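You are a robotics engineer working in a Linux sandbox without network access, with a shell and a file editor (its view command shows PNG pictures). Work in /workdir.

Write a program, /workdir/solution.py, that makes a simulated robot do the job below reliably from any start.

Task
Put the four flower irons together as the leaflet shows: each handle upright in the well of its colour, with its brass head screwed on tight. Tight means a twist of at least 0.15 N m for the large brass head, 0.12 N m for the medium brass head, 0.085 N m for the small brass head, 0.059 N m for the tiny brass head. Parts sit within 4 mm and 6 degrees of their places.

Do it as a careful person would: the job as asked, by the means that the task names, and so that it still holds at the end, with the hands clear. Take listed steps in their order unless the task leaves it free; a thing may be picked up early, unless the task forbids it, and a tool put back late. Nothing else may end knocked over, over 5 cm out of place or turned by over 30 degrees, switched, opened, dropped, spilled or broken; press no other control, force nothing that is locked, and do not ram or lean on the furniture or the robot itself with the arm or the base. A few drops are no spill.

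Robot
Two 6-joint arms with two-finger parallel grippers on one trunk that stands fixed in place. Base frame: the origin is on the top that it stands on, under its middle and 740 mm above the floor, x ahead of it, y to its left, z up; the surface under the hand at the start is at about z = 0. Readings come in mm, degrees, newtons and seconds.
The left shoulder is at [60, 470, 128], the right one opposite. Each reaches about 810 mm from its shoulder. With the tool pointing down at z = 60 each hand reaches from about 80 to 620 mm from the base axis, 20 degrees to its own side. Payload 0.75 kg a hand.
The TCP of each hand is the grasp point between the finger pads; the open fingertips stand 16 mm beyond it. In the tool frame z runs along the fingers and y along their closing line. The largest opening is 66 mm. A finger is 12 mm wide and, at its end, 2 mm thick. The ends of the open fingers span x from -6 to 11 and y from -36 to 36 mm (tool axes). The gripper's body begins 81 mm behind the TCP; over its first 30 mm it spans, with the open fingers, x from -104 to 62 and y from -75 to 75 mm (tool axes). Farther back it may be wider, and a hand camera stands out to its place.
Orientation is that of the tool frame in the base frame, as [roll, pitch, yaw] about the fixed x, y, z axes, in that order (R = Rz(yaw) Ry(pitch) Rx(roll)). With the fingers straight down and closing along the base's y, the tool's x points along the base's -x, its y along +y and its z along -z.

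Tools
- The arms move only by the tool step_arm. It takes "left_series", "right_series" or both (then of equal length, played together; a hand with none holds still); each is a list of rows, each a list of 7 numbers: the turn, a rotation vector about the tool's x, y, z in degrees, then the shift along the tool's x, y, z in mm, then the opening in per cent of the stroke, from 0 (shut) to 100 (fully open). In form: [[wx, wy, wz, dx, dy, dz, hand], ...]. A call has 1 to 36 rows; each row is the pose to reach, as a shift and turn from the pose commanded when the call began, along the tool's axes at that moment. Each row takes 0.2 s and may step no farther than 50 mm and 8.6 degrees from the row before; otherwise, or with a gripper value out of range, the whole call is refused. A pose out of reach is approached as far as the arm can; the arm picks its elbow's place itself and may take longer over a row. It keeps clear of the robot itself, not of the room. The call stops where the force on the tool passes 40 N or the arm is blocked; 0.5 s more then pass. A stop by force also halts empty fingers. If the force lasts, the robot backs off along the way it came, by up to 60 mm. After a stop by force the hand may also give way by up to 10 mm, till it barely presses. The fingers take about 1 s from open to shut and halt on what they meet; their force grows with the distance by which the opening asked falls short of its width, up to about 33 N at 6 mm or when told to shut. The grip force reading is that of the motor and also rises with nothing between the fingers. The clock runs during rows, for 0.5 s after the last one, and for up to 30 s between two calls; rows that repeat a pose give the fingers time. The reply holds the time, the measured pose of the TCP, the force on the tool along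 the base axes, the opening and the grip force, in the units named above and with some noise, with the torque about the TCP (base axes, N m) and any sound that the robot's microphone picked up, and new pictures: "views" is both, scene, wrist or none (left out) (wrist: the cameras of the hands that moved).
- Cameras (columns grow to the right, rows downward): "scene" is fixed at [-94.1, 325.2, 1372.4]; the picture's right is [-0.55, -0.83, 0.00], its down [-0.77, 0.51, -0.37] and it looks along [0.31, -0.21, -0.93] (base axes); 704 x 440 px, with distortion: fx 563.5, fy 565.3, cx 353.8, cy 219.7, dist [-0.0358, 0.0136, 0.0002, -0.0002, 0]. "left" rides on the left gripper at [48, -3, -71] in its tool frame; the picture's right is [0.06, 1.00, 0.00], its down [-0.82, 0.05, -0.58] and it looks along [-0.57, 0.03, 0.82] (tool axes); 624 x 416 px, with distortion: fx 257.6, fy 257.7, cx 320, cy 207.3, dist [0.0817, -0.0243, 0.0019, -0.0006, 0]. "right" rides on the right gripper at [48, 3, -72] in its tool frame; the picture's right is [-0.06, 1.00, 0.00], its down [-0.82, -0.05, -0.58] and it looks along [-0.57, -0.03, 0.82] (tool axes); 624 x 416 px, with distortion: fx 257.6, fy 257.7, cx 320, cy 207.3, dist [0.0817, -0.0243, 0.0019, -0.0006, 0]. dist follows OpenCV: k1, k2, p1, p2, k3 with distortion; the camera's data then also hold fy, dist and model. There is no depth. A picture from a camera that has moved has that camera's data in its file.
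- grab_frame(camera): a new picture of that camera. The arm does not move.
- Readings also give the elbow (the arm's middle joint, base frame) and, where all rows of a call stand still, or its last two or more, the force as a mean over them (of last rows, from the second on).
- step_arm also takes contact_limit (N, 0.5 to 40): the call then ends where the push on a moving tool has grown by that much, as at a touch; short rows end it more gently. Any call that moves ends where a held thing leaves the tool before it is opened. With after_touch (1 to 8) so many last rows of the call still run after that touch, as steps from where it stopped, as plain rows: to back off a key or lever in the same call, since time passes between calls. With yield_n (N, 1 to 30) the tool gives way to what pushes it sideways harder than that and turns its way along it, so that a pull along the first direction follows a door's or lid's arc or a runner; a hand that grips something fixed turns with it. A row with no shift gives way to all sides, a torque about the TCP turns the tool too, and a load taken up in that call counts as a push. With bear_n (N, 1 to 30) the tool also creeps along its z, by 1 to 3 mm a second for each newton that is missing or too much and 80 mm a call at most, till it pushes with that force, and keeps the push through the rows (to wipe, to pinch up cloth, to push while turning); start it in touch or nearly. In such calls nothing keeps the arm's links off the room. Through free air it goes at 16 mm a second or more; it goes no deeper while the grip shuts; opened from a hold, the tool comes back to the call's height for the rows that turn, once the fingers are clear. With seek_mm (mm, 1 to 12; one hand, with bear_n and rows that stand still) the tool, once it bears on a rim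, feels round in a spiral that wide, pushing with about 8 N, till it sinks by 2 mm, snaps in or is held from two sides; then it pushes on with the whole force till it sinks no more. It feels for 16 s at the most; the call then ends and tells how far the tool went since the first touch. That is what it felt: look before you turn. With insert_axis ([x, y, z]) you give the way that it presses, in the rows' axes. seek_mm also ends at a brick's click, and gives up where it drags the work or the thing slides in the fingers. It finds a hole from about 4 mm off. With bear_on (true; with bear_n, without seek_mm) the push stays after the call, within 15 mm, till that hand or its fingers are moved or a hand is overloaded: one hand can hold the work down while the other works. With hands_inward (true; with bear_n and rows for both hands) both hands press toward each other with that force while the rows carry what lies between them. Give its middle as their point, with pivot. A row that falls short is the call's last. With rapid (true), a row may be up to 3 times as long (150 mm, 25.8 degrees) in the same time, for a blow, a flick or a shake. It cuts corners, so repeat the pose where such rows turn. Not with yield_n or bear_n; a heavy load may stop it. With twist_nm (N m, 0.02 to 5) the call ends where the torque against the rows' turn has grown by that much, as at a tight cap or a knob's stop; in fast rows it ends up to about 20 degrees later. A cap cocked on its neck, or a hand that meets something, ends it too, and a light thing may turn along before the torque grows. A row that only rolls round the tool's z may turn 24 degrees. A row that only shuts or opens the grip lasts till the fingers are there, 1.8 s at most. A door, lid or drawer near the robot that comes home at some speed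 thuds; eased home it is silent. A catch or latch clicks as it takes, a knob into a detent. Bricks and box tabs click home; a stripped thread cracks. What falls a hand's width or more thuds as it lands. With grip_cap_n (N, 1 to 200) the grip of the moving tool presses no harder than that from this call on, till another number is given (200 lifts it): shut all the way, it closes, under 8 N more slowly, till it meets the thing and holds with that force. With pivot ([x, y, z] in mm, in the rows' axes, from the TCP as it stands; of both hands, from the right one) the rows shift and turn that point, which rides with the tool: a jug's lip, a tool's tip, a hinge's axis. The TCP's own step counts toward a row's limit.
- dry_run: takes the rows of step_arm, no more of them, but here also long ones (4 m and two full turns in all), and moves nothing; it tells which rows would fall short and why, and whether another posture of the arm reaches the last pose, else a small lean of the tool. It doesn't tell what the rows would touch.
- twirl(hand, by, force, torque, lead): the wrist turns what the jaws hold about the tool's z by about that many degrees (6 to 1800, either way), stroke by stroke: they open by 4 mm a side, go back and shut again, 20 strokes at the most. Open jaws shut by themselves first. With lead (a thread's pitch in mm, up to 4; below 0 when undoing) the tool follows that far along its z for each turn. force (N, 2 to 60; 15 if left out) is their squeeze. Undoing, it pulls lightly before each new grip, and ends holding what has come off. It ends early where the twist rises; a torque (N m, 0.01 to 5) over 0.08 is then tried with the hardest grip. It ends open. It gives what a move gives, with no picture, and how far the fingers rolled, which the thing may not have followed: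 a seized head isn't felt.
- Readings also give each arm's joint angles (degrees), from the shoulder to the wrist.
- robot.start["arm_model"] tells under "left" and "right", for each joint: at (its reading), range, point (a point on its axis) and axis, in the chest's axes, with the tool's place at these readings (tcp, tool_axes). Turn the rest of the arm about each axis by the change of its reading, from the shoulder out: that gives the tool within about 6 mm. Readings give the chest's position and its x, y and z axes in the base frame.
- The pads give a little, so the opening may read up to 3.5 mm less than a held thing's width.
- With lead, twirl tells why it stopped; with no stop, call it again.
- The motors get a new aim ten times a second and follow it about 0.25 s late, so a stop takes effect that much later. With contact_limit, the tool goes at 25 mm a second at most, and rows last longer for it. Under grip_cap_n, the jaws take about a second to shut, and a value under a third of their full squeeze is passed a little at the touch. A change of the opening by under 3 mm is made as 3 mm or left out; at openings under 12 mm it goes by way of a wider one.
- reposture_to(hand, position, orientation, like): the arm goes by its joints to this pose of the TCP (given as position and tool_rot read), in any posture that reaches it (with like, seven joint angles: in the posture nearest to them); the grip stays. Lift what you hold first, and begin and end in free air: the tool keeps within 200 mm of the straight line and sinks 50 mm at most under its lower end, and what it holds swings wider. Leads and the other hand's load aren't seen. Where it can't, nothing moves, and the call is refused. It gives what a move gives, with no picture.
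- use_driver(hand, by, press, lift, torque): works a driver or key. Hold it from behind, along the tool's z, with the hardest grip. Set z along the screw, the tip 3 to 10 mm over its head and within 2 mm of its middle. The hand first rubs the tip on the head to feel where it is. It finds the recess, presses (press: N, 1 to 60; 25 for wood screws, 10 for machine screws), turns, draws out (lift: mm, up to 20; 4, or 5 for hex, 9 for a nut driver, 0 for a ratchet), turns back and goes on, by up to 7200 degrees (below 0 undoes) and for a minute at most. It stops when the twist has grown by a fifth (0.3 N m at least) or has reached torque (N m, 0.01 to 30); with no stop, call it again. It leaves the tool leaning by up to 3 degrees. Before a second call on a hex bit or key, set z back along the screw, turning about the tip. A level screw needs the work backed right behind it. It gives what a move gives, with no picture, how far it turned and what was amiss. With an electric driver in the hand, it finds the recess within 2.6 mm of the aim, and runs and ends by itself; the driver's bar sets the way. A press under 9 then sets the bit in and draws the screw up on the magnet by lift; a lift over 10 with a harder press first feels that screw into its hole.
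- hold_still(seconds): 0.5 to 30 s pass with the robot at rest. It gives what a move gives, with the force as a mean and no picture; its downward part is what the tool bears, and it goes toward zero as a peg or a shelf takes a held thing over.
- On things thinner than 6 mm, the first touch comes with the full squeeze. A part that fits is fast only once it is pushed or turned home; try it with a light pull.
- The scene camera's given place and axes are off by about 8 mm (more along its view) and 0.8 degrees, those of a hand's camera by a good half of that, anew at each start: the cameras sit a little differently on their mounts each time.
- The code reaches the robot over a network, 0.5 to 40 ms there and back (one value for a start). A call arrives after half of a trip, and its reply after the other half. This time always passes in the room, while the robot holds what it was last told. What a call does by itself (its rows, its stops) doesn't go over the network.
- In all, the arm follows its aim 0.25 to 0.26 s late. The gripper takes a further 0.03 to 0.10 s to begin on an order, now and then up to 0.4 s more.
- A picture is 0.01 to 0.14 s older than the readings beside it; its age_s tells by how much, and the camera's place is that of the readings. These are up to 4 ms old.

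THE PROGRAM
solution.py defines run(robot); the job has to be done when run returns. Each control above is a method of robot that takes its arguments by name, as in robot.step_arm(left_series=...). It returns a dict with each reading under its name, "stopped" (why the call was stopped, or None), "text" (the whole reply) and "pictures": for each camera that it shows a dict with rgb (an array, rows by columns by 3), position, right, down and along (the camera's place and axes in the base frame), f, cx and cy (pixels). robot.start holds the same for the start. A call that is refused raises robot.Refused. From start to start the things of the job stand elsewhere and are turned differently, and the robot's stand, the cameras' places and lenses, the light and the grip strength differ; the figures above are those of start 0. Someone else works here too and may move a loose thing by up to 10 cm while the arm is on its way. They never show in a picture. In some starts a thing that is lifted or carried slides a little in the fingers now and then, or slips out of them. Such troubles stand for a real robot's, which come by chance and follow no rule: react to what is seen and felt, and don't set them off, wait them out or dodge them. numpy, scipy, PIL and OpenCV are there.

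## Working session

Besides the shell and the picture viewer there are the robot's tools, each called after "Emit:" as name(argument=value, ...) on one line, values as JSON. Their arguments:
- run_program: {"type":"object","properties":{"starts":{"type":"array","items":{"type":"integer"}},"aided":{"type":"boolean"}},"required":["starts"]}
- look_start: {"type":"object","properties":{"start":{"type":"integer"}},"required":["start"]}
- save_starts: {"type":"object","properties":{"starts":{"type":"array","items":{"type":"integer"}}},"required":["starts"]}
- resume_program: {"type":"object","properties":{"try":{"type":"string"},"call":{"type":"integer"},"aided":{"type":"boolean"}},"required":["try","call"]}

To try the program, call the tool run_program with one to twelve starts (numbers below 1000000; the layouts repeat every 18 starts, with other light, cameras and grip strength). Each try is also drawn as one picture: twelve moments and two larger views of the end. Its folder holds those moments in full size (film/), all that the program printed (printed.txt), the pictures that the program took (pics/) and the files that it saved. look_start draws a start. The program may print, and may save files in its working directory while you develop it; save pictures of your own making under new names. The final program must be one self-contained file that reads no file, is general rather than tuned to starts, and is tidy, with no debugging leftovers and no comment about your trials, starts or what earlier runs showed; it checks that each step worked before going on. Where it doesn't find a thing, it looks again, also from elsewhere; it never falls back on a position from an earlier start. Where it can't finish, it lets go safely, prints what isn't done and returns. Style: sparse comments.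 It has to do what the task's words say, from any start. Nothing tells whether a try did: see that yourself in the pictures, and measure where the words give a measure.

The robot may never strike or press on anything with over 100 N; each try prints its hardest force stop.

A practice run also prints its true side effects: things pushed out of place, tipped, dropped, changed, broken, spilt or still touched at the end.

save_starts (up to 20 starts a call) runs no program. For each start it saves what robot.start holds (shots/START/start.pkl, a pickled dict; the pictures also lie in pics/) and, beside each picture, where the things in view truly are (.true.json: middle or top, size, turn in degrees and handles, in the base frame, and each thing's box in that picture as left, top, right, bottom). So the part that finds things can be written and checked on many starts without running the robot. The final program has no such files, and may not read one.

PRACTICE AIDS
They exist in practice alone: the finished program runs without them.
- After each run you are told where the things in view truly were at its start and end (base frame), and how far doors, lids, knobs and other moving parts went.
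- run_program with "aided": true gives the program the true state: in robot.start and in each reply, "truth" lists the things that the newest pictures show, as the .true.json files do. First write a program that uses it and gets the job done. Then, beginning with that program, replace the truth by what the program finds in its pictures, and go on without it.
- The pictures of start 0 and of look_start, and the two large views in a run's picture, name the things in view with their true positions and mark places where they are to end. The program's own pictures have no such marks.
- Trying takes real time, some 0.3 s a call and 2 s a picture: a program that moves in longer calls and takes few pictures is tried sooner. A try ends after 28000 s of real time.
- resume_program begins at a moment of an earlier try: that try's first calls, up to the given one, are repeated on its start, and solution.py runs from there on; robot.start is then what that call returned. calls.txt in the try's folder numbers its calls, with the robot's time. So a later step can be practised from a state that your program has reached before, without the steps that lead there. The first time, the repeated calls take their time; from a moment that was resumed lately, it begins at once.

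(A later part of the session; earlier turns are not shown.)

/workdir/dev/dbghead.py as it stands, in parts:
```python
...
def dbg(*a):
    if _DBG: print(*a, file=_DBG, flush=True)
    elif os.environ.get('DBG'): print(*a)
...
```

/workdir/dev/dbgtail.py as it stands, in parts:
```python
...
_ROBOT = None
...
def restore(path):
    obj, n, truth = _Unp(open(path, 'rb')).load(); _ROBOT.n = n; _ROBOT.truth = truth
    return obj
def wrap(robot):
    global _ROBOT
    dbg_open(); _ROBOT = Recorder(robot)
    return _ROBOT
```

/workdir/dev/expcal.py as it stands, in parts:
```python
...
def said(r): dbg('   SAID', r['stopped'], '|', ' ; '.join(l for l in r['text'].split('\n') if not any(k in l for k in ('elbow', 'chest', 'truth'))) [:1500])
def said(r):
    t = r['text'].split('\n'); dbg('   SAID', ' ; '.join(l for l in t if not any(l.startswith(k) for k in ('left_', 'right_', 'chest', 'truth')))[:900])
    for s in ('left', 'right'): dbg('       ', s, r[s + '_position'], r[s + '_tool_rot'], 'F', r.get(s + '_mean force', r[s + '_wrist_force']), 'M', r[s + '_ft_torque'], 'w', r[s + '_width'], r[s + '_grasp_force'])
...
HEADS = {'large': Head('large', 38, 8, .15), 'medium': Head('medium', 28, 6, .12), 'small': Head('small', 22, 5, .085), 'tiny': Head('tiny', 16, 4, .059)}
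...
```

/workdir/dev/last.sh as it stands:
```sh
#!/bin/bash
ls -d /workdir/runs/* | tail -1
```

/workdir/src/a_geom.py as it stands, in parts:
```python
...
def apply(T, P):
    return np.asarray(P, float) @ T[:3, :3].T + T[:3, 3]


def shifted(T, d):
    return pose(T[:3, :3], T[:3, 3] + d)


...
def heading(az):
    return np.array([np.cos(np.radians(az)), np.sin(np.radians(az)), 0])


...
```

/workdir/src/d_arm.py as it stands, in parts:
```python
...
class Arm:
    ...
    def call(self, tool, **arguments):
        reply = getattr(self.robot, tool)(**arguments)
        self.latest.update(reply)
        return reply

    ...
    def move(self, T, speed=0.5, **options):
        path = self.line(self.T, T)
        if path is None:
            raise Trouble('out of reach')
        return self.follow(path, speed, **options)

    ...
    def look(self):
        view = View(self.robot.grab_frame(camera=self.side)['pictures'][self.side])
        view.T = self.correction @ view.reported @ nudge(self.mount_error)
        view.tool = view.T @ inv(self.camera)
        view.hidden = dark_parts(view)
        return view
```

```bash
cd /workdir && cat src/c_stand.py src/d_arm.py
```

```text
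# ------------------------------------------------- the stand, and calibration

STAND_SIZE, WELL_PITCH, WELL_RADIUS = np.array([70., 270., 49.]), 66., 14.45
WELLS = np.array([[0, (1.5 - k) * WELL_PITCH, STAND_SIZE[2]] for k in range(4)])


def box_edges(size, holes, radius):
    """Points, tangents, outward normals and kinds (0 rim, 1 top edge, 2 foot) of a drilled box."""
    w, l, h = size
    rows = [(c + radius * heading(a), heading(a + 90), heading(a), 0) for c in holes for a in range(0, 360, 12)]
    for s in (-1, 1):
        rows += [([s * w / 2, t * l, h], Y, s * X, 1) for t in np.linspace(-0.48, 0.48, 40)]
        rows += [([t * w, s * l / 2, h], X, s * Y, 1) for t in np.linspace(-0.42, 0.42, 10)]
    return [np.array(column, float) for column in zip(*rows)]


STAND_EDGES = box_edges(STAND_SIZE, WELLS, WELL_RADIUS)


def wood_score(view):
    f = view.smooth
    warm = np.clip((f[..., 0] - f[..., 2] - 15) / 40, 0, 1)
    light = np.clip((f[..., 0] / np.percentile(f[..., 0], 97) - 0.35) / 0.2, 0, 1)
    return np.where(view.hidden > 0, 0, 2 * warm * light - 1).astype(np.float32)


def match_box(view, size, holes, radius, centre, span, yaws, scales):
    """Best match of a drilled box's top in the picture: score, pose and apparent scale."""
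    res, half = 2., size[1] / 2 + 36
    grid = np.arange(-span - half, span + half + 0.1, res)
    gx, gy = np.meshgrid(centre[0] + grid, centre[1] + grid, indexing='ij')
    plan = view.sample(wood_score(view), view.project(np.stack([gx, gy, np.full(gx.shape, size[2])], -1)))
    tx, ty = np.meshgrid(*[np.arange(-half, half + 0.1, res)] * 2, indexing='ij')
    best = (-np.inf,)
    for yaw in yaws:
        for scale in scales:
            c, s = heading(yaw)[:2] / scale
            u, v = tx * c + ty * s, ty * c - tx * s
            out = np.maximum(abs(u) - size[0] / 2, abs(v) - size[1] / 2)
            template = np.where(out < 0, 1., np.where(out < 10, -0.5, 0))
            for hole in holes:
                template[np.hypot(u - hole[0], v - hole[1]) < radius] = -4
            score = cv2.matchTemplate(plan, template.astype(np.float32), cv2.TM_CCORR)
            score *= res ** 2 / (scale * size[0] * size[1])
            i, j = np.unravel_index(score.argmax(), score.shape)
            if score[i, j] > best[0]:
                best = (score[i, j], pose(turn(yaw * Z), [gx[i, j] + half, gy[i, j] + half, 0]), scale)
    return best


def box_edge_points(view, edges, T, reach):
    """Where the box's edges lie in the picture; T is the camera in the box's frame."""
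    P, tangent, outward, kind = edges
    uv, n, steps, colours, ok = view.profiles(P, tangent, outward, reach, T)
    g = colours[:, 2:] - colours[:, :-2]
    bright, cool = g[..., 0] + g[..., 1], g[..., 2] - g[..., 0]
    facing = np.sum((T[:3, 3] - P) * outward, 1) / norm(T[:3, 3] - P)
    strength = np.where((kind == 0)[:, None], bright, np.where((facing > 0)[:, None], -bright, cool))
    offset, height = peaks(strength, steps[1:-1])
    ok &= (height > 6) & ((kind == 0) | (facing < -0.005) | (facing > 0.07))
    return ok, uv + offset[:, None] * n, n


def sight_stand(view, centre, span):
    """The camera's pose in the stand's frame, with its weight matrix; None if not seen well."""
    score, place, scale = match_box(view, STAND_SIZE, WELLS, WELL_RADIUS, centre, span,
                                    range(-12, 13, 3), (0.9, 0.95, 1, 1.05, 1.1))
    if score < 0.3:
        return None
    marks = np.array([[u, v, STAND_SIZE[2]] for u in (-35, 35) for v in (-100, -33, 33, 100)])
    target = view.project(apply(place, marks * [scale, scale, 1]))
    seen = target[:, 0] > -999
    T0 = inv(place) @ view.T
    x = least_squares(lambda v: np.r_[(view.project(marks, T0 @ nudge(v)) - target)[seen].ravel(),
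                                      0.5 * v[:3], 0.1 * v[3:]], np.zeros(6)).x
    T = T0 @ nudge(x)
    for reach in (10, 8, 6, 4, 3, 2, 2):
        ok, found, n = box_edge_points(view, STAND_EDGES, T, reach)
        if ok.sum() < 70:
            return None

        def misfit(v):
            return np.sum((view.project(STAND_EDGES[0][ok], T @ nudge(v)) - found[ok]) * n[ok], 1)

        fit = least_squares(lambda v: np.r_[misfit(v), 0.02 * v[:3]], np.zeros(6), loss='cauchy', f_scale=reach / 4)
        T = T @ nudge(fit.x)
    r, J = jacobian(misfit, np.zeros(6))
    good = abs(r + J @ np.zeros(6)) < 0.6
    if good.sum() < 70 or good.mean() < 0.7:
        return None
    spread = np.linalg.inv(J[good].T @ J[good] / 0.45 ** 2 + 1e-4 * np.eye(6)) + np.diag([0.04] * 3 + [0.2] * 3) ** 2
    return T, np.linalg.cholesky(np.linalg.inv(spread)).T


JOINT_SPREAD = np.array([1., 0.7, 0.7, 2.5, 2.5, 3.])
MOUNT_SPREAD = np.array([0.4, 0.4, 0.4, 5., 5., 5.])


def calibrate(arms, stand):
    """Fits each arm's joint offsets and camera mount, and the stand's place, to all sightings."""

    def misfit(x):
        place = inv(pose(turn(x[2] * Z), [x[0], x[1], 0]))
        out = [x[2:3] / 3]
        for arm, v in zip(arms, x[3:].reshape(-1, 12)):
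            out += [v[:6] / JOINT_SPREAD, v[6:] / MOUNT_SPREAD]
            for q, camera, T, weight in arm.sightings:
                model = place @ forward(arm.sign, q + v[:6]) @ camera @ nudge(v[6:])
                out.append(weight @ twist(inv(T) @ model))
        return np.concatenate(out)

    x = np.concatenate([stand[:2, 3], [azimuth(stand[:, 0])]] + [np.r_[a.offsets, a.mount_error] for a in arms])
    for _ in range(5):
        r, J = jacobian(misfit, x, 1e-3)
        w = 1 / np.sqrt(1 + (r / 3) ** 2) ** (0.5 if _ < 2 else 1)
        x = x - np.linalg.lstsq(J * w[:, None], r * w, rcond=None)[0]
    for arm, v in zip(arms, x[3:].reshape(-1, 12)):
        arm.offsets, arm.mount_error = v[:6], v[6:]
    dbg('calibrated', x[:3], 'rms', np.sqrt(np.mean(r ** 2)), 'max', abs(r).max(), *x[3:].reshape(-1, 12))  #DBG
    calibrate.cov = np.linalg.inv(J.T @ J)  #DBG
    return pose(turn(x[2] * Z), [x[0], x[1], 0])


# -------------------------------------------------------------------- arms

FULL_OPENING = 66.
JOINT_PLAY = np.array([0.22, 0.5, 0.25, 0.1, 0.08, 0.25])


class Arm:
    """One arm: its true pose, and moves that make up for the joints' sag and friction."""

    def __init__(self, robot, side, latest):
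        self.robot, self.side, self.latest = robot, side, latest
        self.sign = 1 if side == 'right' else -1
        self.offsets, self.mount_error, self.sightings = np.zeros(6), np.zeros(6), []
        self.sag = np.zeros(6)
        self.aim, self.opening = self.reported, FULL_OPENING
        self.mount = inv(self.reported) @ View(robot.start['pictures'][side]).reported

    def reading(self, name):
        return np.array(self.latest[f'{self.side}_{name}'], float)

    @property
    def reported(self):
        return pose(Rotation.from_euler('xyz', self.reading('tool_rot'), degrees=True).as_matrix(),
                    self.reading('position'))

    @property
    def motors(self):
        return np.delete(self.reading('joint angles'), 2)

    @property
    def q(self):
        return self.motors + self.offsets

    @property
    def correction(self):
        return forward(self.sign, self.q) @ inv(forward(self.sign, self.motors))

    @property
    def T(self):
        return self.correction @ self.reported

    @property
    def width(self):
        return float(self.reading('width'))

    @property
    def camera(self):
        """The camera's true pose in the tool frame."""
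        return self.mount @ nudge(self.mount_error)

    def call(self, tool, **arguments):
        reply = getattr(self.robot, tool)(**arguments)
        self.latest.update(reply)
        return reply

    def play(self, aims, **options):
        """Sends poses as rows. Returns why it stopped, or None."""
        for first in range(0, len(aims), 36):
            part, before = aims[first:first + 36], self.motors
            rows = [[*map(float, twist(inv(self.aim) @ T)), 100 * self.opening / FULL_OPENING] for T in part]
            reply = self.call('step_arm', **{self.side + '_series': rows}, **options)
            self.aim = part[-1]
            dbg('  ', self.side, len(rows), 'rows', 'at', self.T[:3, 3], 'lag', (self.reported - self.aim)[:3, 3], 'F', self.reading('wrist_force'), 'w', self.width, self.latest[self.side + '_grasp_force'], 't', reply['t'], reply['stopped'] or '', options or '')  #DBG
            if reply['stopped'] or norm(self.reported[:3, 3] - self.aim[:3, 3]) > 45:
                dbg(reply['text'])  #DBG
                self.aim = self.reported
                return reply['stopped'] or 'fell short'
            self.learn_sag(before)

    def learn_sag(self, before):
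        aimed = inverse(self.sign, self.aim)
        if aimed is not None:
            lead, moved = aimed - self.motors, self.motors - before
            sag = np.where(abs(moved) > 0.15, lead - np.sign(moved) * JOINT_PLAY,
                           np.clip(self.sag, lead - JOINT_PLAY, lead + JOINT_PLAY))
            self.sag = np.clip(sag, -2.5, 2.5)

    def follow(self, path, speed=1., rest=0, **options):
        """Moves through true joint angles, leading each joint by its sag and friction."""
        aimed = inverse(self.sign, self.aim)
        last = self.q
        lead = self.sag if aimed is None else aimed - self.motors
        aims = [self.aim]
        for q in path:
            lead = np.where(abs(q - last) > 0.1, self.sag + np.sign(q - last) * JOINT_PLAY, lead)
            last = np.where(abs(q - last) > 0.1, q, last)
            aims.append(forward(self.sign, np.clip(q - self.offsets + lead, JOINT_LOW + 0.5, JOINT_HIGH - 0.5)))
        cost = np.cumsum([0] + [max(norm(d[3:]) / 40, norm(d[:3]) / 7.5, 1e-6) / speed
                                for d in (twist(inv(a) @ b) for a, b in zip(aims, aims[1:]))])
        marks = np.interp(np.linspace(0, cost[-1], int(np.ceil(cost[-1])) + 1)[1:], cost, np.arange(len(aims)))
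        index = np.minimum(marks.astype(int), len(aims) - 2)
        rows = [blend(aims[i], aims[i + 1], m - i) for i, m in zip(index, marks)]
        return self.play(rows + rows[-1:] * rest, **options)

    def line(self, A, B, step=8.):
        """Joint angles along a straight move, or None where it is out of reach."""
        d = twist(inv(A) @ B)
        n = int(max(norm(d[3:]) / step, norm(d[:3]) / 3)) + 1
        path = [inverse(self.sign, blend(A, B, k / n)) for k in range(1, n + 1)]
        return None if any(q is None for q in path) else path

    def move(self, T, speed=0.5, **options):
        path = self.line(self.T, T)
        if path is None:
            raise Trouble('out of reach')
        return self.follow(path, speed, **options)

    def steer(self, point, target):
        """Shifts a point of the tool across its z with the wrist alone, whose friction is least."""
        q = self.q
        _, J = jacobian(lambda v: apply(forward(self.sign, q + np.r_[0, 0, 0, v, 0]), point), np.zeros(2))
        change = np.linalg.solve(J.T @ J + 0.3 * np.eye(2), J.T @ (target - apply(self.T, point)))
        aimed = inverse(self.sign, self.aim)
        self.play([forward(self.sign, aimed + np.r_[0, 0, 0, np.clip(change, -2, 2), 0])] * 2)

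    def settle(self, T, point=np.zeros(3), across=1., along=2., tilt=1.5, tries=8):
        """Corrects until the tool's point lies where it would at T. Returns whether it does."""
        target = apply(T, point)
        for k in range(tries + 1):
            now = self.T
            miss = (target - apply(now, point)) @ now[:3, :3]
            coarse = abs(miss[2]) > along or norm(miss[:2]) > 4 or norm(rotvec(now[:3, :3].T @ T[:3, :3])) > tilt
            dbg('     settle', miss, rotvec(now[:3, :3].T @ T[:3, :3]))  #DBG
            if not coarse and norm(miss[:2]) <= across:
                return True
            if k < tries and coarse:
                self.move(T, 0.25)
            elif k < tries:
                self.steer(point, target)
        return False

    def grip(self, opening, force=None):
        self.opening = float(np.clip(opening, 0, FULL_OPENING))
        options = {} if force is None else {'grip_cap_n': force}
        self.play([self.aim] * 3, **options)

    def look(self):
        view = View(self.robot.grab_frame(camera=self.side)['pictures'][self.side])
        view.T = self.correction @ view.reported @ nudge(self.mount_error)
        view.tool = view.T @ inv(self.camera)
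        view.hidden = dark_parts(view)
        return view
```

```bash
cd /workdir && cat src/e_parts.py dev/build.sh dev/dbghead.py dev/dbgtail.py dev/expcal.py dev/lib.py
```

```text
# ------------------------------------------------------- handles and heads

def chroma(rgb):
    c = np.log(np.maximum(rgb, 0) + 4.)
    return np.stack([c[..., 0] - c[..., 1], c[..., 2] - c[..., 1]], -1)


def ramp(x, low, high):
    return np.clip((x - low) / (high - low), 0, 1)


def tint(rgb, colour):
    """How well colours fit a paint, from 0 to 1."""
    u, v = np.moveaxis(chroma(rgb), -1, 0)
    score = {'red': lambda: ramp(u, 0.4, 0.7) * ramp(v, -0.45, -0.25),
             'green': lambda: ramp(-u, 0.2, 0.45) * ramp(-v, 0, 0.2),
             'blue': lambda: ramp(v - 0.5 * u, 0.42, 0.62) * ramp(v, 0.15, 0.3),
             'yellow': lambda: ramp(-v, 0.6, 0.85) * ramp(-u, -0.6, -0.45),
             'brass': lambda: ramp(-v, 0.4, 0.62) * ramp(-u, -0.75, -0.55) * ramp(u, -0.1, 0.05)}[colour]()
    return score * ramp(rgb.max(-1), 22, 40)


class Part:
    """A turned part along the z axis of its pose T; the profile holds (z, radius)."""

    def __init__(self, name, colour, profile):
        self.name, self.colour, self.profile, self.T = name, colour, np.array(profile, float), None

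    def radius(self, s):
        return np.interp(s, *self.profile.T, left=-1, right=-1)

    def flanks(self, eye, s):
        """Outline points beside the axis, with tangents and normals, in the part's frame."""
        r, slope = self.radius(s), (self.radius(s + 0.4) - self.radius(s - 0.4)) / 0.8
        towards = unit(eye * [1, 1, 0])
        cos = (r + slope * (eye[2] - s)) / max(norm(eye[:2]), 1e-3)
        s, r, slope, cos = (np.tile(a[abs(cos) < 0.9], 2)[:, None] for a in (s, r, slope, cos))
        side = np.repeat([1, -1], len(s) // 2)[:, None]
        radial = cos * towards + side * np.sqrt(1 - cos ** 2) * np.cross(Z, towards)
        return s * Z + r * radial, unit(Z + slope * radial), unit(radial - slope * Z)

    def end(self, eye, rings, way):
        """Outline points round a convex end."""
        sight = unit(rings[0, 0] * Z - eye)
        across = unit(np.cross(sight, Z))
        a = np.radians(np.linspace(-60, 60, 9))[:, None]
        out = np.cos(a) * way * np.cross(across, sight) + np.sin(a) * across
        best = rings[(out[:, 2:] * rings[:, 0] + norm(out[:, :2])[:, None] * rings[:, 1]).argmax(1)]
        return best[:, :1] * Z + best[:, 1:] * unit(out * [1, 1, 0]), np.cross(out, sight), out

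    def outline(self, eye):
        P, tangent, outward = (np.concatenate(a) for a in zip(*self.contours(eye)))
        ray = P[:, None] + unit(eye - P)[:, None] * np.arange(4, 130, 3)[:, None]
        seen = ~(norm(ray[..., :2]) < self.radius(ray[..., 2]) - 0.15).any(1)
        return P[seen], tangent[seen], outward[seen]


class Handle(Part):
    LENGTH, PAINT, BULGE, WAIST, FERRULE_RADIUS = 132., 118., 98., 74., 9.6

    def __init__(self, colour):
        super().__init__(colour + ' handle', colour, [
            (0, 8.5), (2, 11.3), (7, 13.3), (14, 13.5), (48, 13.5), (self.WAIST, 10.4), (self.BULGE, 14),
            (self.PAINT, 10), (self.PAINT + 0.1, self.FERRULE_RADIUS), (self.LENGTH, self.FERRULE_RADIUS)])

    def contours(self, eye):
        radial = np.array([heading(azimuth(eye) + a) for a in range(-48, 49, 12)])
        return [self.flanks(eye, np.arange(9, 116, 3.)), self.end(eye, self.profile[:3], -1),
                (self.PAINT * Z + 10 * radial, np.cross(Z, radial), np.tile(Z, (len(radial), 1)))]


class Head(Part):
    STEM, STUD = 59., 7.

    def __init__(self, size, ball, stud, tight):
        self.ball, self.stud, self.stem, self.tight = ball / 2, stud / 2, stud / 2 + 1.5, tight
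        self.length = self.ball + self.STEM
        arc = np.linspace(np.pi, np.arcsin(self.stem / self.ball), 24)
        shoulder_at = self.length - self.STUD
        super().__init__(size + ' head', 'brass', [
            *zip(self.ball * np.cos(arc), self.ball * np.sin(arc)), (shoulder_at, self.stem),
            (shoulder_at + 0.1, self.stud), (self.length - 1.2, self.stud), (self.length, self.stud - 1.2)])

    def contours(self, eye):
        sight, k = unit(eye), self.ball / norm(eye)
        u = unit(np.cross(sight, Z))
        a = np.radians(np.arange(0, 360, 10))[:, None]
        out = np.cos(a) * u + np.sin(a) * np.cross(sight, u)
        P = self.ball * (k * sight + np.sqrt(max(1 - k * k, 0)) * out)
        away = P[:, 2] < 0.8 * self.ball
        return [(P[away], np.cross(sight, out)[away], out[away]),
                self.flanks(eye, np.arange(self.ball + 3, self.length - self.STUD - 1, 2.5)),
                self.end(eye, self.profile[-4:], 1)]


def part_edges(view, part, T, reach, held):
    """Outline points of the part, and where they are found in the picture."""
    camera = inv(T) @ view.T
    P, tangent, outward = part.outline(camera[:3, 3])
    uv, n, steps, colours, _ = view.profiles(P, tangent, outward, reach + 2.5, camera)
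    painted = tint(colours, part.colour) > 0.5
    if painted.sum() < 10:
        return P[:0], uv[:0], n[:0], len(P)
    tone = chroma(colours)
    foreign = np.minimum(norm(tone - np.median(tone[painted], 0)), 0.9)
    if part.colour == 'brass':
        foreign *= 1 - ramp(colours[..., 0], 190, 230) * ramp(colours[..., 0] - colours[..., 2], 5, 20)
    total = np.cumsum(foreign, 1)
    inside, outside = (total[:, 5:-7] - total[:, :-12]) / 5, (total[:, 11:-1] - total[:, 6:-6]) / 5
    offset, height = peaks((outside - inside) * ramp(-inside, -0.65, -0.4), steps[6:-6])
    near = view.sample(view.smooth, uv[:, None] + (offset[:, None] + np.arange(-2, 2.1, 0.5))[..., None] * n[:, None])
    contrast = near[:, -1] - near[:, 0]
    level = np.clip(np.sum((near - near[:, :1]) * contrast[:, None], -1) / (norm(contrast) ** 2 + 1)[:, None], 0, 1)
    found = uv + (offset + 2.25 - 0.5 * level.sum(1))[:, None] * n
    inner = (found > 4).all(1) & (found < np.array(view.rgb.shape[1::-1]) - 5).all(1)
    open_view = inner & (held | ~view.blind(found + 1.5 * n))
    ok = open_view & (height > 0.12)
    return P[ok], found[ok], n[ok], open_view.sum()


def fit_part(part, T, views, prior=None, reaches=(12, 8, 5, 3, 2), held=()):
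    """Fits the part's pose to its outline; returns the pose, the points that agree and their share."""
    for reach in reaches:
        edges = [part_edges(v, part, T, reach, v in held) for v in views]

        def moved(x):
            return T @ nudge([x[0], x[1], 0, *x[2:]])

        def misfit(x):
            M = moved(x)
            return np.concatenate([np.sum((v.project(apply(M, P)) - uv) * n, 1)
                                   for v, (P, uv, n, _) in zip(views, edges)])

        x = np.zeros(5)
        for _ in range(4):
            r, J = jacobian(misfit, x)
            w = 1 / np.sqrt(1 + (r / (0.25 * reach)) ** 2) / 0.8
            r0, J0 = jacobian(lambda y: np.r_[0.05 * y, prior(moved(y)) if prior else []], x)
            x = x - np.linalg.lstsq(np.r_[J * w[:, None], J0], np.r_[r * w, r0], rcond=None)[0]
        agree = int((abs(misfit(x)) < 1.2).sum())
        fit_part.last = (edges, misfit(x))  #DBG
        T = moved(x)
    return T, agree, agree / max(sum(e[3] for e in edges), 1)


def along(axis, p):
    return pose(swing(Z, unit(axis) + 1e-9 * X), p)
#!/bin/bash
# usage: build.sh main.py
cd /workdir
cat src/a_geom.py dev/dbghead.py dev/dbgtail.py $(ls src/[b-y]_*.py) "$@" > solution.py
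python3 -m py_compile solution.py
import pickle, os, time
np.set_printoptions(precision=2, suppress=True, linewidth=200)
_DBG = None
def dbg(*a):
    if _DBG: print(*a, file=_DBG, flush=True)
    elif os.environ.get('DBG'): print(*a)
def dbg_open():
    global _DBG
    _DBG = open('dbg.txt', 'w')

class Recorder:
    def __init__(self, robot):
        self._r = robot; self.start = robot.start; self.Refused = robot.Refused; self.n = 0; self.truth = {}
        self._f = open('rec.pkl', 'wb'); self._keep('start', {}, robot.start)
    def _keep(self, name, kw, r):
        for t in r.get('truth', []) or []: self.truth[t['name']] = t
        pickle.dump((self.n, name, kw, r), self._f); self._f.flush()
    def __getattr__(self, name):
        def f(**kw):
            self.n += 1
            r = getattr(self._r, name)(**kw); self._keep(name, kw, r)
            if name == 'grab_frame': dbg('   [call %d picture %s]' % (self.n, kw))
            return r
        return f
    def __reduce__(self): return (_the_robot, ())
_ROBOT = None
def _the_robot(): return _ROBOT
class _Unp(pickle.Unpickler):
    def find_class(self, m, n):
        return globals()[n] if n in globals() and m.split('.')[0] not in ('numpy', 'scipy', 'builtins') else super().find_class(m, n)
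def checkpoint(name, obj):
    import types, sys
    mod = types.ModuleType('ckpt'); sys.modules['ckpt'] = mod
    for k, v in list(globals().items()):
        if (isinstance(v, type) or k == '_the_robot') and getattr(v, '__module__', None) in (__name__, 'ckpt', 'builtins') and k[0] != '_' or k == '_the_robot':
            v.__module__ = 'ckpt'; setattr(mod, k, v)
    pickle.dump((obj, _ROBOT.n, _ROBOT.truth), open('ck_%s_%d.pkl' % (name, _ROBOT.n), 'wb')); dbg('=== checkpoint', name, 'call', _ROBOT.n)
def restore(path):
    obj, n, truth = _Unp(open(path, 'rb')).load(); _ROBOT.n = n; _ROBOT.truth = truth
    return obj
def wrap(robot):
    global _ROBOT
    dbg_open(); _ROBOT = Recorder(robot)
    return _ROBOT

def jline(a, q):
    q0 = a.q; n = int(abs(q - q0).max() / 2) + 1
    return [q0 + (q - q0) * k / n for k in range(1, n + 1)]
def jgo(a, T, rest=1, speed=1):
    q = inverse(a.sign, T); assert q is not None, T
    return a.follow(jline(a, q), speed, rest)
def TP(p, az=0, pitch=0, spin=0): return pose(tool_axes(az, pitch, spin), p)
def quickcal(robot, S):
    latest = dict(robot.start); latest.pop('pictures')
    arms = [Arm(robot, s, latest) for s in ('left', 'right')]
    stand = pose(p=[*S, 0])
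    for a in arms: jgo(a, TP([300, -430 * a.sign, 250]))
    for a in arms:
        for az, pitch, spin, d in ((0, -10, 0, 230), (0, 30, 0, 210), (45, -20, 0, 200), (45, 40, 0, 230), (90, -15, 0, 220), (90, 30, 20, 230), (-35, 0, 0, 220), (20, 20, -35, 190), (130, -10, 0, 220)):
            R = tool_axes(a.sign * az, pitch, a.sign * spin)
            c = apply(stand, [0, 0, 49]) - d * (R @ unit([-.33, 0, .94]))
            T = pose(R, c - R @ a.mount[:3, 3]); q = inverse(a.sign, T)
            if q is None or q[4] > 122 or T[2, 3] < 110: dbg('skip', az, pitch); continue
            jgo(a, T, rest=2); v = a.look()
            s = sight_stand(v, stand[:2, 3], 26)
            if s: a.sightings.append((a.motors, inv(forward(a.sign, a.motors)) @ v.reported, *s))
            else: dbg('no sight')
        jgo(a, TP([300, -430 * a.sign, 250]))
    stand = calibrate(arms, stand)
    return arms, stand
def moved_view(v, T):
    import copy
    w = copy.copy(v); w.T = T @ v.T; return w
def in_hand(a, part, guess, prior=None):
    v = a.look(); w = moved_view(v, inv(v.tool))
    T, n, sh = fit_part(part, guess, [w], prior=prior or (lambda M: [M[1, 3] / 1.0, M[1, 2] / .02]), held=[w])
    dbg('in hand', part.name, T[:3, 3], T[:3, 2], n, sh, 'change', (inv(guess) @ T)[:3, 3], angle(guess[:3, 2], T[:3, 2])); return T
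def tru(r, *names):
    for t in r.get('truth', []) or []:
        if any(n in t['name'] for n in names): dbg('   TRUTH', t['name'], t['centre'], 'yaw', t['yaw'], 'tilt', t['tilt'], t['foot_top_z'])
def both(arms, *names):
    for a in arms: a.look()
    for t in _ROBOT.truth.values():
        if any(n in t['name'] for n in names): dbg('   TRUTH', t['name'], t['centre'], 'yaw', t['yaw'], 'tilt', t['tilt'], t['foot_top_z'])
def said(r): dbg('   SAID', r['stopped'], '|', ' ; '.join(l for l in r['text'].split('\n') if not any(k in l for k in ('elbow', 'chest', 'truth'))) [:1500])
def said(r):
    t = r['text'].split('\n'); dbg('   SAID', ' ; '.join(l for l in t if not any(l.startswith(k) for k in ('left_', 'right_', 'chest', 'truth')))[:900])
    for s in ('left', 'right'): dbg('       ', s, r[s + '_position'], r[s + '_tool_rot'], 'F', r.get(s + '_mean force', r[s + '_wrist_force']), 'M', r[s + '_ft_torque'], 'w', r[s + '_width'], r[s + '_grasp_force'])
def torque(a, n=12):
    ms = []
    for _ in range(n): ms.append([a.call('hold_still', seconds=.5)[s + '_ft_torque'][2] for s in ('left', 'right')])
    return np.mean(ms, 0)
def yaws(a, *names):
    a.look(); return [(t['name'][:6], t['yaw'], t['tilt'], t['centre']) for t in _ROBOT.truth.values() if any(n in t['name'] for n in names)]
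HEADS = {'large': Head('large', 38, 8, .15), 'medium': Head('medium', 28, 6, .12), 'small': Head('small', 22, 5, .085), 'tiny': Head('tiny', 16, 4, .059)}
def true_head(name, off=(6, 0, -1)):
    t = _ROBOT.truth[name + ' brass head']; ax = heading(t['yaw']) * np.sin(np.radians(t['tilt'])) - Z * np.cos(np.radians(t['tilt']))
    return along(ax, np.array(t['centre']) - 29 * ax + off)
def pick_ball(a, name, tilt=0, flip=0, cap=200):
    h = HEADS[name]; Th = true_head(name); pad = np.array([1.5, 0, max(7, 18.5 - h.ball)]); ax = Th[:3, 2]
    def grasp(Th): Rg = tool_axes(azimuth(Th[:, 2]), tilt, flip); return pose(Rg, Th[:3, 3] - Rg @ pad)
    prior = lambda M: [(M[2, 3] - h.ball) / 2, (M[2, 2] - ax[2]) / .01]
    a.grip(2 * h.ball + 22)
    jgo(a, shifted(grasp(Th), 130 * Z)); a.move(shifted(grasp(Th), 60 * Z), rest=1); v1 = a.look()
    Th, n, sh = fit_part(h, Th, [v1], prior=prior); dbg('head', Th[:3, 3], Th[:3, 2], n, sh)
    G = shifted(grasp(Th), 20 * Z); a.move(G); v2 = a.look()
    Th, n, sh = fit_part(h, Th, [v1, v2], prior=prior); dbg('head', Th[:3, 3], Th[:3, 2], n, sh)
    G = grasp(Th); a.move(G, .25); a.settle(G, across=1.5, along=1.5, tries=3)
    a.grip(0, cap); return inv(a.T) @ Th
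def put_handle(L, stand, k, colour, az=-30, beta=15):
    t = _ROBOT.truth[colour + ' iron handle']; h = Handle(colour); a = heading(t['yaw'] + 90); Th = along(a, np.array(t['centre']) + [5, 0, -2] - 66 * a)
    pad = np.array([2.5, 0, 7])
    def grasp(Th):
        Rg = tool_axes(azimuth(Th[:, 2]), -beta); return pose(Rg, apply(Th, [0, 0, h.WAIST]) - Rg @ pad)
    L.grip(50)
    jgo(L, shifted(grasp(Th), 90 * Z), rest=2); G = grasp(Th); L.move(shifted(G, 25 * Z)); v = L.look()
    Th, n, sh = fit_part(h, Th, [v], prior=lambda M: [M[2, 2] / .01, (M[2, 3] - 21) / .5]); dbg('handle', Th[:3, 3], Th[:3, 2], n, sh)
    G = grasp(Th); L.move(G, .25); L.settle(G, across=2, tries=2)
    L.grip(0); hold = inv(L.T) @ Th
    L.move(shifted(L.T, 120 * Z)); in_hand(L, h, hold)
    well = apply(stand, WELLS[k])
    def upright(z):
        Rg = tool_axes(az, 90 - beta); Rg = swing(Rg @ hold[:3, 2], Z) @ Rg
        return pose(Rg, well + z * Z - Rg @ hold[:3, 3])
    jgo(L, shifted(upright(70), [0, 100, 0])); L.move(upright(12)); L.settle(upright(8), hold[:3, 3], across=2, tries=3)
    L.move(upright(-20), .25); L.move(upright(-40), .25); L.play([shifted(L.aim, -5 * Z)] * 2); dbg('butt', apply(L.T, hold[:3, 3]) - well)
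    return h, hold
import glob, os

for _f in ['/workdir/src/a_geom.py','/workdir/dev/dbghead.py']+sorted(glob.glob('/workdir/src/[b-y]_*.py')):
    exec(compile(open(_f).read(),_f,'exec'))
exec(compile(open('/workdir/dev/dbgtail.py').read(),'dbgtail','exec'))
def records(run):
    out=[]
    with open(run+'/rec.pkl','rb') as f:
        while True:
            try: out.append(pickle.load(f))
            except EOFError: return out
def load_ck(path):
    return _Unp(open(path,'rb')).load()
class FakeRobot:
    def grab_frame(self,camera): return self.reply
def views_of(run, arms):
    """calibrated views of a recorded run: {call: (view, arm side, width, true tool, q)}"""
    out={}; fr=FakeRobot()
    for n,name,kw,r in records(run):
        if name=='grab_frame':
            if kw['camera']=='scene': out[n]=View(r['pictures']['scene']); continue
            a=arms[kw['camera']=='right']; a.robot=fr; fr.reply=r; v=a.look(); v.side=a.side; v.width=a.width; v.tools=[b.T for b in arms]; v.truth={t['name']:t for t in r.get('truth',[]) or []}; out[n]=v
        elif 'left_position' in r: arms[0].latest.update(r)
    return out
def sheet(ims,cols=2,scale=1,out='/tmp/a.png',flip=False,labels=None):
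    o=[]
    for k,im in enumerate(ims):
        im=np.ascontiguousarray(im[::-1,::-1] if flip else im).astype(np.uint8)
        if im.ndim==2: im=np.dstack([im]*3)
        im=cv2.resize(im,None,fx=scale,fy=scale,interpolation=cv2.INTER_CUBIC if scale>1 else cv2.INTER_AREA)
        if labels: cv2.putText(im,str(labels[k]),(3,13),0,.45,(255,255,0),1)
        o.append(im)
    h=max(i.shape[0] for i in o); w=max(i.shape[1] for i in o)
    W=np.zeros((h*((len(o)+cols-1)//cols),w*cols,3),np.uint8)
    for k,i in enumerate(o): W[h*(k//cols):h*(k//cols)+i.shape[0],w*(k%cols):w*(k%cols)+i.shape[1]]=i
    cv2.imwrite(out,W[...,::-1])
def overlay(v,items,scale=2,crop=None):
    im=cv2.resize(v.rgb,None,fx=scale,fy=scale,interpolation=cv2.INTER_CUBIC); pts=[]
    for part,T in items:
        P,_,_=part.outline(apply(inv(T),v.eye)); uv=v.project(apply(T,np.r_[P,[[0,0,part.profile[-1,0]]]])); pts.append(uv)
        for p in uv: cv2.circle(im,tuple(np.round(((p+.5)*scale-.5)*8).astype(int)),8,(0,255,255),-1,cv2.LINE_AA,3)
    if crop:
        pts=np.concatenate(pts); pts=pts[pts[:,0]>-900]; c=(pts.min(0)+pts.max(0))/2*scale
        im=cv2.getRectSubPix(im,crop,tuple(np.round(c).astype(float)))
    return im
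def moved_view(v, T):
    import copy
    w = copy.copy(v); w.T = T @ v.T; return w
```

```bash
cd /workdir && cat dev/e7.py dev/e6.py dev/e5.py; ls runs runs/017_start0; tail -30 runs/017_start0/dbg.txt
```

```text
def run(robot):
    robot = wrap(robot)
    arms, stand = restore('/workdir/runs/007_start0/ck_cal_24.pkl'); L, R = arms
    robot.grab_frame(camera='scene')
    H, hold = put_handle(L, stand, 1, 'green')
    R.look(); h = HEADS['medium']; g = pick_ball(R, 'medium', 10, 0)
    R.move(shifted(R.T, 100 * Z), .3); R.look()
    top = apply(stand, WELLS[1]) + 92 * Z; tip = apply(g, [0, 0, h.length]); dbg('g', g[:3, 3], g[:3, 2])
    def over(z, az=40):
        Rg = tool_axes(az, 90, 180); Rg = swing(Rg @ g[:3, 2], -Z) @ Rg
        return pose(Rg, top + z * Z - Rg @ tip)
    for az in range(0, 91, 10): dbg(az, inverse(1, over(10, az)))
    R.move(shifted(R.T, 100 * Z)); dbg(R.q)
    jgo(R, shifted(over(30), [0, -250, 0])); R.look()
    R.move(over(25)); both(arms, 'medium', 'green'); R.move(over(12), .25); both(arms, 'medium', 'green')
    checkpoint('over', (arms, stand, hold, g, top))
def run(robot):
    robot = wrap(robot)
    arms, stand = restore('/workdir/runs/007_start0/ck_cal_24.pkl'); L, R = arms
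    robot.call = None; robot.grab_frame(camera='scene')
    for name in ('medium', 'small', 'large'):
        g = pick_ball(R, name, 0, 180 * (name == 'large')); T0 = R.T
        R.move(shifted(R.T, 100 * Z), .3); dbg('#', name, yaws(R, name), R.width)
        for s in (2, 5, 10): R.call('hold_still', seconds=s); dbg('#  wait', s, yaws(R, name), R.latest['right_mean force'])
        checkpoint(name, (arms, stand, g))
        for cap in (20, 12, 8, 5, 3):
            R.grip(0, cap); R.call('hold_still', seconds=2); dbg('#  cap', cap, yaws(R, name), R.width, R.latest['right_grasp_force'], R.latest.get('heard'))
        R.grip(66, 200); R.move(shifted(R.T, 60 * Z))
def run(robot):
    robot = wrap(robot)
    arms, stand, hold, g, top = restore('/workdir/runs/014_start0/ck_s_484.pkl'); L, R = arms
    h = Head('tiny', 16, 4, .059); acc = [0, None]
    def rel():
        y = yaws(R, 'tiny', 'yellow'); d = y[0][1] - y[1][1]
        if acc[1] is not None: acc[0] += (d - acc[1] + 180) % 360 - 180
        acc[1] = d; return acc[0], y
    def stroke(n, step, cap, depth=7):
        v = R.look()
        Th, k, sh = fit_part(h, along(-Z, [338, -82, 200]), [v], prior=lambda M: [M[0, 2] / .01, M[1, 2] / .01, (M[2, 3] - 200) / .3]); dbg('head', Th[:3, 3], k, sh, 'cap', cap, 'depth', depth)
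        Rg = tool_axes(120); G = pose(Rg, Th[:3, 3] - Rg @ [1, 0, depth]); jgo(R, G); R.settle(G, across=1.2, along=2, tries=4); R.grip(0, cap); rel()
        for j in range(n):
            R.play([R.aim @ nudge([0, 0, step * i / 4, 0, 0, 0]) for i in range(1, 5)]); m0 = R.reading('ft_torque')[2]
            dbg('#', j, 'roll', R.motors[5], 'lag', round(inverse(1, R.aim)[5] - R.motors[5], 1), 'M', m0, np.round(torque(R, 6), 3).tolist(), rel(), R.width, R.latest['right_grasp_force'], R.latest.get('heard'))
        R.grip(40)
    stroke(3, 25, 200); stroke(3, 25, 200, 11); stroke(3, 25, 200, 1)
    checkpoint('s', (arms, stand, hold, g, top))
    for cap in (10, 15, 20, 26, 200): stroke(2, -20, cap)
    stroke(3, 25, 200)
    said(R.call('twirl', hand='right', by=400, force=40, lead=.7, torque=.1)); dbg('#', rel())
runs:
002_start0
003_start0
004_start0
004_start2
005_start0
006_start0
007_start0
008_start0
009_start0
010_start0
011_start0
012_start0
013_start0
014_start0
015_start0
016_start0
017_start0

runs/017_start0:
calls.txt
ck_over_63.pkl
dbg.txt
film
film.png
pics
printed.txt
rec.pkl
solution.py
     settle [ 0.2  -0.44  0.09] [0.33 0.08 0.06]
   right 3 rows at [ 412.06 -394.87   18.13] lag [2.89 4.18 4.43] F [-0.7  0.1  5.5] w 26.0 33.1 t 75.5  {'grip_cap_n': 200}
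   right 9 rows at [ 406.87 -398.58  112.6 ] lag [-5.49  1.6  -8.87] F [ 0.9 -0.4 -4.2] w 26.0 33.4 t 77.8  
   [call 54 picture {'camera': 'right'}]
g [1.14 1.56 7.1 ] [-0.94 -0.    0.33]
0 [ 80.78  38.28  58.52 -71.75  79.1  -86.54]
10 [ 79.85  30.7   71.73 -74.26  67.15 -84.24]
20 [ 78.09  24.55  81.94 -77.86  55.13 -82.88]
30 [ 75.45  19.56  89.88 -82.51  42.78 -81.77]
40 [ 71.91  15.73  95.73 -88.66  29.97 -80.04]
50 [ 67.6   13.19  99.47 -98.88  16.81 -74.83]
60 [  62.79   12.1   101.05 -146.54    4.8   -32.48]
70 [ 57.89  12.53 100.43 106.51  11.92  69.1 ]
80 [53.32 14.45 97.62 91.84 25.11 78.59]
90 [49.42 17.74 92.68 84.73 38.1  80.98]
   right 6 rows at [ 405.87 -401.62  212.66] lag [-3.15 -0.69 -9.44] F [ 1.   0.1 -3.8] w 26.0 32.5 t 79.6  
[  6.38  -4.24  98.47   8.55  81.57 -60.26]
   right 24 rows at [ 331.07 -196.2   255.36] lag [ 1.37 -1.52 -0.15] F [3.1 4.  0.4] w 26.0 32.5 t 84.9  
   [call 57 picture {'camera': 'right'}]
   right 13 rows at [331.91  48.52 230.59] lag [-0.18 -4.3  -2.03] F [-0.8 -5.4 -2.6] w 26.0 33.4 t 88.0  
   [call 59 picture {'camera': 'left'}]
   [call 60 picture {'camera': 'right'}]
   TRUTH green iron handle [334.0, 52.0, 76.0] yaw -106.0 tilt 0 [10.0, 142.0]
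   TRUTH medium brass head [327.0, 50.0, 202.0] yaw -148.0 tilt 2 [158.0, 246.0]
   right 1 rows at [334.7   50.55 230.98] lag [-3.56  1.18  5.47] F [ 0.4 -0.6  2. ] w 26.0 33.2 t 88.8  
   [call 62 picture {'camera': 'left'}]
   [call 63 picture {'camera': 'right'}]
   TRUTH green iron handle [334.0, 52.0, 76.0] yaw -106.0 tilt 0 [10.0, 142.0]
   TRUTH medium brass head [330.0, 53.0, 202.0] yaw -149.0 tilt 1 [159.0, 246.0]
=== checkpoint over call 63
```

```bash
cd /workdir && cat > dev/e8.py <<'EOF'
def run(robot):
    robot = wrap(robot)
    arms, stand, hold, g, top = restore('/workdir/runs/017_start0/ck_over_63.pkl'); L, R = arms
    h = HEADS['medium']; tip = apply(g, [0, 0, h.length])
    def state():
        R.look(); L.look(); t = _ROBOT.truth; a, b = t['medium brass head'], t['green iron handle']
        ax = heading(a['yaw']) * np.sin(np.radians(a['tilt'])) - Z * np.cos(np.radians(a['tilt']))
        tp = np.array(a['centre']) + 43.5 * ax; d = tp - np.array(b['centre']) - 66 * Z
        dbg('#   tip-bore', d, 'head', a['centre'], a['yaw'], a['tilt'], 'handle', b['centre'], b['yaw'], b['tilt'], 'w', R.width); return d
    for off in ([0, 0], [3, 0], [0, 3], [-3, 0], [0, -3], [4, 3], [-4, -3]):
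        dbg('# offset', off)
        for _ in range(2):
            d = state(); R.move(shifted(R.T, np.r_[off, 6] - d), .25)
        state()
        down = R.aim[:3, :3].T @ -Z; R.opening = 0
        t0 = R.latest['t']
        r = R.call('step_arm', right_series=[[0] * 7] * 5, bear_n=6, seek_mm=6, insert_axis=down.tolist()); said(r); dbg('# took', r['t'] - t0)
        R.aim = R.reported; state()
        R.move(shifted(R.T, 25 * Z), .2)
EOF
dev/build.sh dev/e8.py
```

```text
(no output)
```

Emit:
resume_program(try="017_start0", call=63, aided=true)

```text
start 0: the program crashed; ended at 89 s after 0 calls; force stops 0; side effects: fi handle green is still touched; fi head is still touched; fi head does not stay where it was left; picture: runs/018_start0/film.png
truly, at the start (base frame, mm): red iron handle middle [411.0, 320.0, 22.0], turned -64.0 degrees; green iron handle middle [359.0, 428.0, 22.0], turned -64.0 degrees; blue iron handle middle [437.0, 266.0, 22.0], turned -64.0 degrees; yellow iron handle middle [385.0, 374.0, 22.0], turned -64.0 degrees; large brass head middle [412.0, -74.0, 13.0], turned 155.0 degrees; medium brass head middle [416.0, -367.0, 10.0], turned 67.0 degrees; small brass head middle [407.0, -187.0, 8.0], turned -17.0 degrees; tiny brass head middle [237.0, -330.0, 45.0], turned -100.0 degrees; drilled block middle [242.0, -300.0, 21.0], turned -100.0 degrees; leaflet middle [627.0, 37.0, 133.0], turned -89.0 degrees; handle rest middle [398.0, 347.0, 7.0], turned -64.0 degrees
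truly, at the end (base frame, mm): red iron handle middle [411.0, 320.0, 22.0], turned -64.0 degrees; green iron handle middle [334.0, 52.0, 76.0], turned -106.0 degrees; blue iron handle middle [437.0, 266.0, 22.0], turned -64.0 degrees; yellow iron handle middle [385.0, 374.0, 22.0], turned -64.0 degrees; large brass head middle [412.0, -74.0, 13.0], turned 155.0 degrees; medium brass head middle [330.0, 53.0, 202.0], turned -149.0 degrees; small brass head middle [407.0, -187.0, 8.0], turned -17.0 degrees; leaflet middle [627.0, 37.0, 133.0], turned -89.0 degrees; handle rest middle [398.0, 347.0, 7.0], turned -64.0 degrees; drilled block middle [242.0, -300.0, 21.0], turned -100.0 degrees
Traceback (most recent call last):
  File "solution.py", line 680, in run
    h = HEADS['medium']; tip = apply(g, [0, 0, h.length])
        ^^^^^
NameError: name 'HEADS' is not defined
```

```bash
cd /workdir && dev/build.sh dev/expcal.py dev/e8.py
```

```text
(no output)
```

Emit:
resume_program(try="017_start0", call=63, aided=true)

```text
start 0: the program ran to its end; ended at 235 s after 84 calls; force stops 0; side effects: fi handle green is still touched; fi head is still touched; picture: runs/019_start0/film.png
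truly, at the start (base frame, mm): red iron handle middle [411.0, 320.0, 22.0], turned -64.0 degrees; green iron handle middle [359.0, 428.0, 22.0], turned -64.0 degrees; blue iron handle middle [437.0, 266.0, 22.0], turned -64.0 degrees; yellow iron handle middle [385.0, 374.0, 22.0], turned -64.0 degrees; large brass head middle [412.0, -74.0, 13.0], turned 155.0 degrees; medium brass head middle [416.0, -367.0, 10.0], turned 67.0 degrees; small brass head middle [407.0, -187.0, 8.0], turned -17.0 degrees; tiny brass head middle [237.0, -330.0, 45.0], turned -100.0 degrees; drilled block middle [242.0, -300.0, 21.0], turned -100.0 degrees; leaflet middle [627.0, 37.0, 133.0], turned -89.0 degrees; handle rest middle [398.0, 347.0, 7.0], turned -64.0 degrees
truly, at the end (base frame, mm): red iron handle middle [411.0, 320.0, 22.0], turned -64.0 degrees; green iron handle middle [334.0, 52.0, 76.0], turned -106.0 degrees; blue iron handle middle [437.0, 266.0, 22.0], turned -64.0 degrees; yellow iron handle middle [385.0, 374.0, 22.0], turned -64.0 degrees; large brass head middle [412.0, -74.0, 13.0], turned 155.0 degrees; medium brass head middle [336.0, 47.0, 183.0], turned -150.0 degrees; small brass head middle [407.0, -187.0, 8.0], turned -17.0 degrees; tiny brass head middle [237.0, -330.0, 45.0], turned -100.0 degrees; leaflet middle [627.0, 37.0, 133.0], turned -89.0 degrees; handle rest middle [398.0, 347.0, 7.0], turned -64.0 degrees; drilled block middle [242.0, -300.0, 21.0], turned -100.0 degrees
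```

```bash
cd /workdir && grep -E '^#|SAID' $(dev/last.sh)/dbg.txt | cut -c1-600
```

```text
# offset [0, 0]
#   tip-bore [-4.65  0.61 17.51] head [330.0, 53.0, 203.0] -149.0 1 handle [334.0, 52.0, 76.0] -106.0 0 w 26.0
#   tip-bore [-1.65 -2.39  5.51] head [333.0, 50.0, 191.0] -149.0 1 handle [334.0, 52.0, 76.0] -106.0 0 w 26.0
#   tip-bore [ 0.35 -1.39  2.51] head [335.0, 51.0, 188.0] -149.0 1 handle [334.0, 52.0, 76.0] -106.0 0 w 26.0
   SAID t: 108.8 ; right joints allow a turn about the tool's z of: [240.0, -100.0] ; the right tool went since the first touch: [3.3, 2.2, -2.6]
# took 18.0
#   tip-bore [ 1.7   1.22 -0.47] head [337.0, 54.0, 185.0] -149.0 2 handle [334.0, 52.0, 76.0] -106.0 0 w 24.6
# offset [3, 0]
#   tip-bore [0.4  3.44 4.61] head [337.0, 57.0, 190.0] -149.0 4 handle [334.0, 52.0, 76.0] -106.0 0 w 24.6
#   tip-bore [ 2.07 -0.21 13.56] head [338.0, 53.0, 199.0] -148.0 3 handle [334.0, 52.0, 76.0] -106.0 0 w 24.6
#   tip-bore [ 3.71  0.2  12.53] head [339.0, 53.0, 198.0] -148.0 2 handle [334.0, 52.0, 76.0] -106.0 0 w 24.6
   SAID t: 130.3 ; right joints allow a turn about the tool's z of: [240.0, -110.0] ; the right tool went since the first touch: [-2.8, -0.7, -0.7]
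# took 18.10000000000001
#   tip-bore [ 2.36 -1.4  -0.49] head [337.0, 51.0, 185.0] -148.0 1 handle [334.0, 52.0, 76.0] -106.0 0 w 24.4
# offset [0, 3]
#   tip-bore [  8.7  -10.78  17.53] head [344.0, 42.0, 203.0] -149.0 2 handle [334.0, 52.0, 76.0] -106.0 0 w 24.4
#   tip-bore [-0.3   1.22 11.53] head [335.0, 54.0, 197.0] -149.0 2 handle [334.0, 52.0, 76.0] -106.0 0 w 24.4
#   tip-bore [0.7  3.22 6.53] head [336.0, 56.0, 192.0] -149.0 2 handle [334.0, 52.0, 76.0] -106.0 0 w 24.4
   SAID t: 152.7 ; right joints allow a turn about the tool's z of: [240.0, -110.0] ; the right tool went since the first touch: [-4.5, -4.4, -0.5]
# took 18.19999999999999
#   tip-bore [-2.64  1.6  -0.49] head [332.0, 54.0, 185.0] -148.0 1 handle [334.0, 52.0, 76.0] -106.0 0 w 24.1
# offset [-3, 0]
#   tip-bore [ 4.7  -3.78 19.53] head [340.0, 49.0, 205.0] -149.0 2 handle [334.0, 52.0, 76.0] -106.0 0 w 24.1
#   tip-bore [-1.65  0.61 13.51] head [333.0, 53.0, 199.0] -149.0 1 handle [334.0, 52.0, 76.0] -106.0 0 w 24.1
#   tip-bore [-4.65 -0.39  6.51] head [330.0, 52.0, 192.0] -149.0 1 handle [334.0, 52.0, 76.0] -106.0 0 w 24.1
   SAID t: 174.7 ; right joints allow a turn about the tool's z of: [230.0, -120.0] ; the right tool went since the first touch: [-3.4, -5.1, -0.5]
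# took 17.799999999999983
#   tip-bore [-8.29 -4.8  -0.47] head [327.0, 48.0, 185.0] -148.0 2 handle [334.0, 52.0, 76.0] -106.0 0 w 24.1
# offset [0, -3]
#   tip-bore [ 1.35 -9.39 17.51] head [336.0, 43.0, 203.0] -149.0 1 handle [334.0, 52.0, 76.0] -106.0 0 w 24.1
#   tip-bore [-0.65 -5.39 11.51] head [334.0, 47.0, 197.0] -149.0 1 handle [334.0, 52.0, 76.0] -106.0 0 w 24.1
#   tip-bore [ 0.35 -2.39  4.51] head [335.0, 50.0, 190.0] -149.0 1 handle [334.0, 52.0, 76.0] -106.0 0 w 24.1
   SAID t: 196.9 ; right joints allow a turn about the tool's z of: [220.0, -120.0] ; the right tool went since the first touch: [-4.3, -4.9, -1.1]
# took 18.200000000000017
#   tip-bore [-5.5  -5.81 -0.18] head [333.0, 49.0, 185.0] -148.0 7 handle [334.0, 52.0, 76.0] -106.0 0 w 23.8
# offset [4, 3]
#   tip-bore [  6.46 -12.73  21.82] head [345.0, 42.0, 207.0] -149.0 7 handle [334.0, 52.0, 76.0] -106.0 0 w 23.8
#   tip-bore [3.46 2.27 8.82] head [342.0, 57.0, 194.0] -149.0 7 handle [334.0, 52.0, 76.0] -106.0 0 w 23.8
#   tip-bore [3.46 3.27 8.82] head [342.0, 58.0, 194.0] -149.0 7 handle [334.0, 52.0, 76.0] -106.0 0 w 23.8
   SAID t: 210.3 ; right joints allow a turn about the tool's z of: [210.0, -140.0] ; the right tool went since the first touch: [1.2, 1.7, -16.7] ; stopped in row 5 (right hand): it sank and bears again, or is held from two sides; the commanded pose is now the measured one
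# took 9.300000000000011
#   tip-bore [  5.53   6.11 -57.84] head [346.0, 62.0, 127.0] -149.0 10 handle [334.0, 52.0, 76.0] -106.0 1 w 23.8
# offset [-4, -3]
#   tip-bore [  5.81   8.85 -25.7 ] head [347.0, 65.0, 159.0] -150.0 11 handle [334.0, 52.0, 76.0] -106.0 1 w 23.8
#   tip-bore [-5.75 -1.66 10.45] head [336.0, 55.0, 195.0] -149.0 12 handle [334.0, 52.0, 76.0] -106.0 1 w 23.8
#   tip-bore [-5.75 -3.66  6.45] head [336.0, 53.0, 191.0] -149.0 12 handle [334.0, 52.0, 76.0] -106.0 1 w 23.8
   SAID t: 233.7 ; right joints allow a turn about the tool's z of: [210.0, -130.0] ; the right tool went since the first touch: [-3.9, -2.5, -2.3]
# took 19.0
#   tip-bore [-11.5   -6.79  -6.61] head [336.0, 53.0, 176.0] -150.0 21 handle [334.0, 52.0, 76.0] -105.0 0 w 23.5
```

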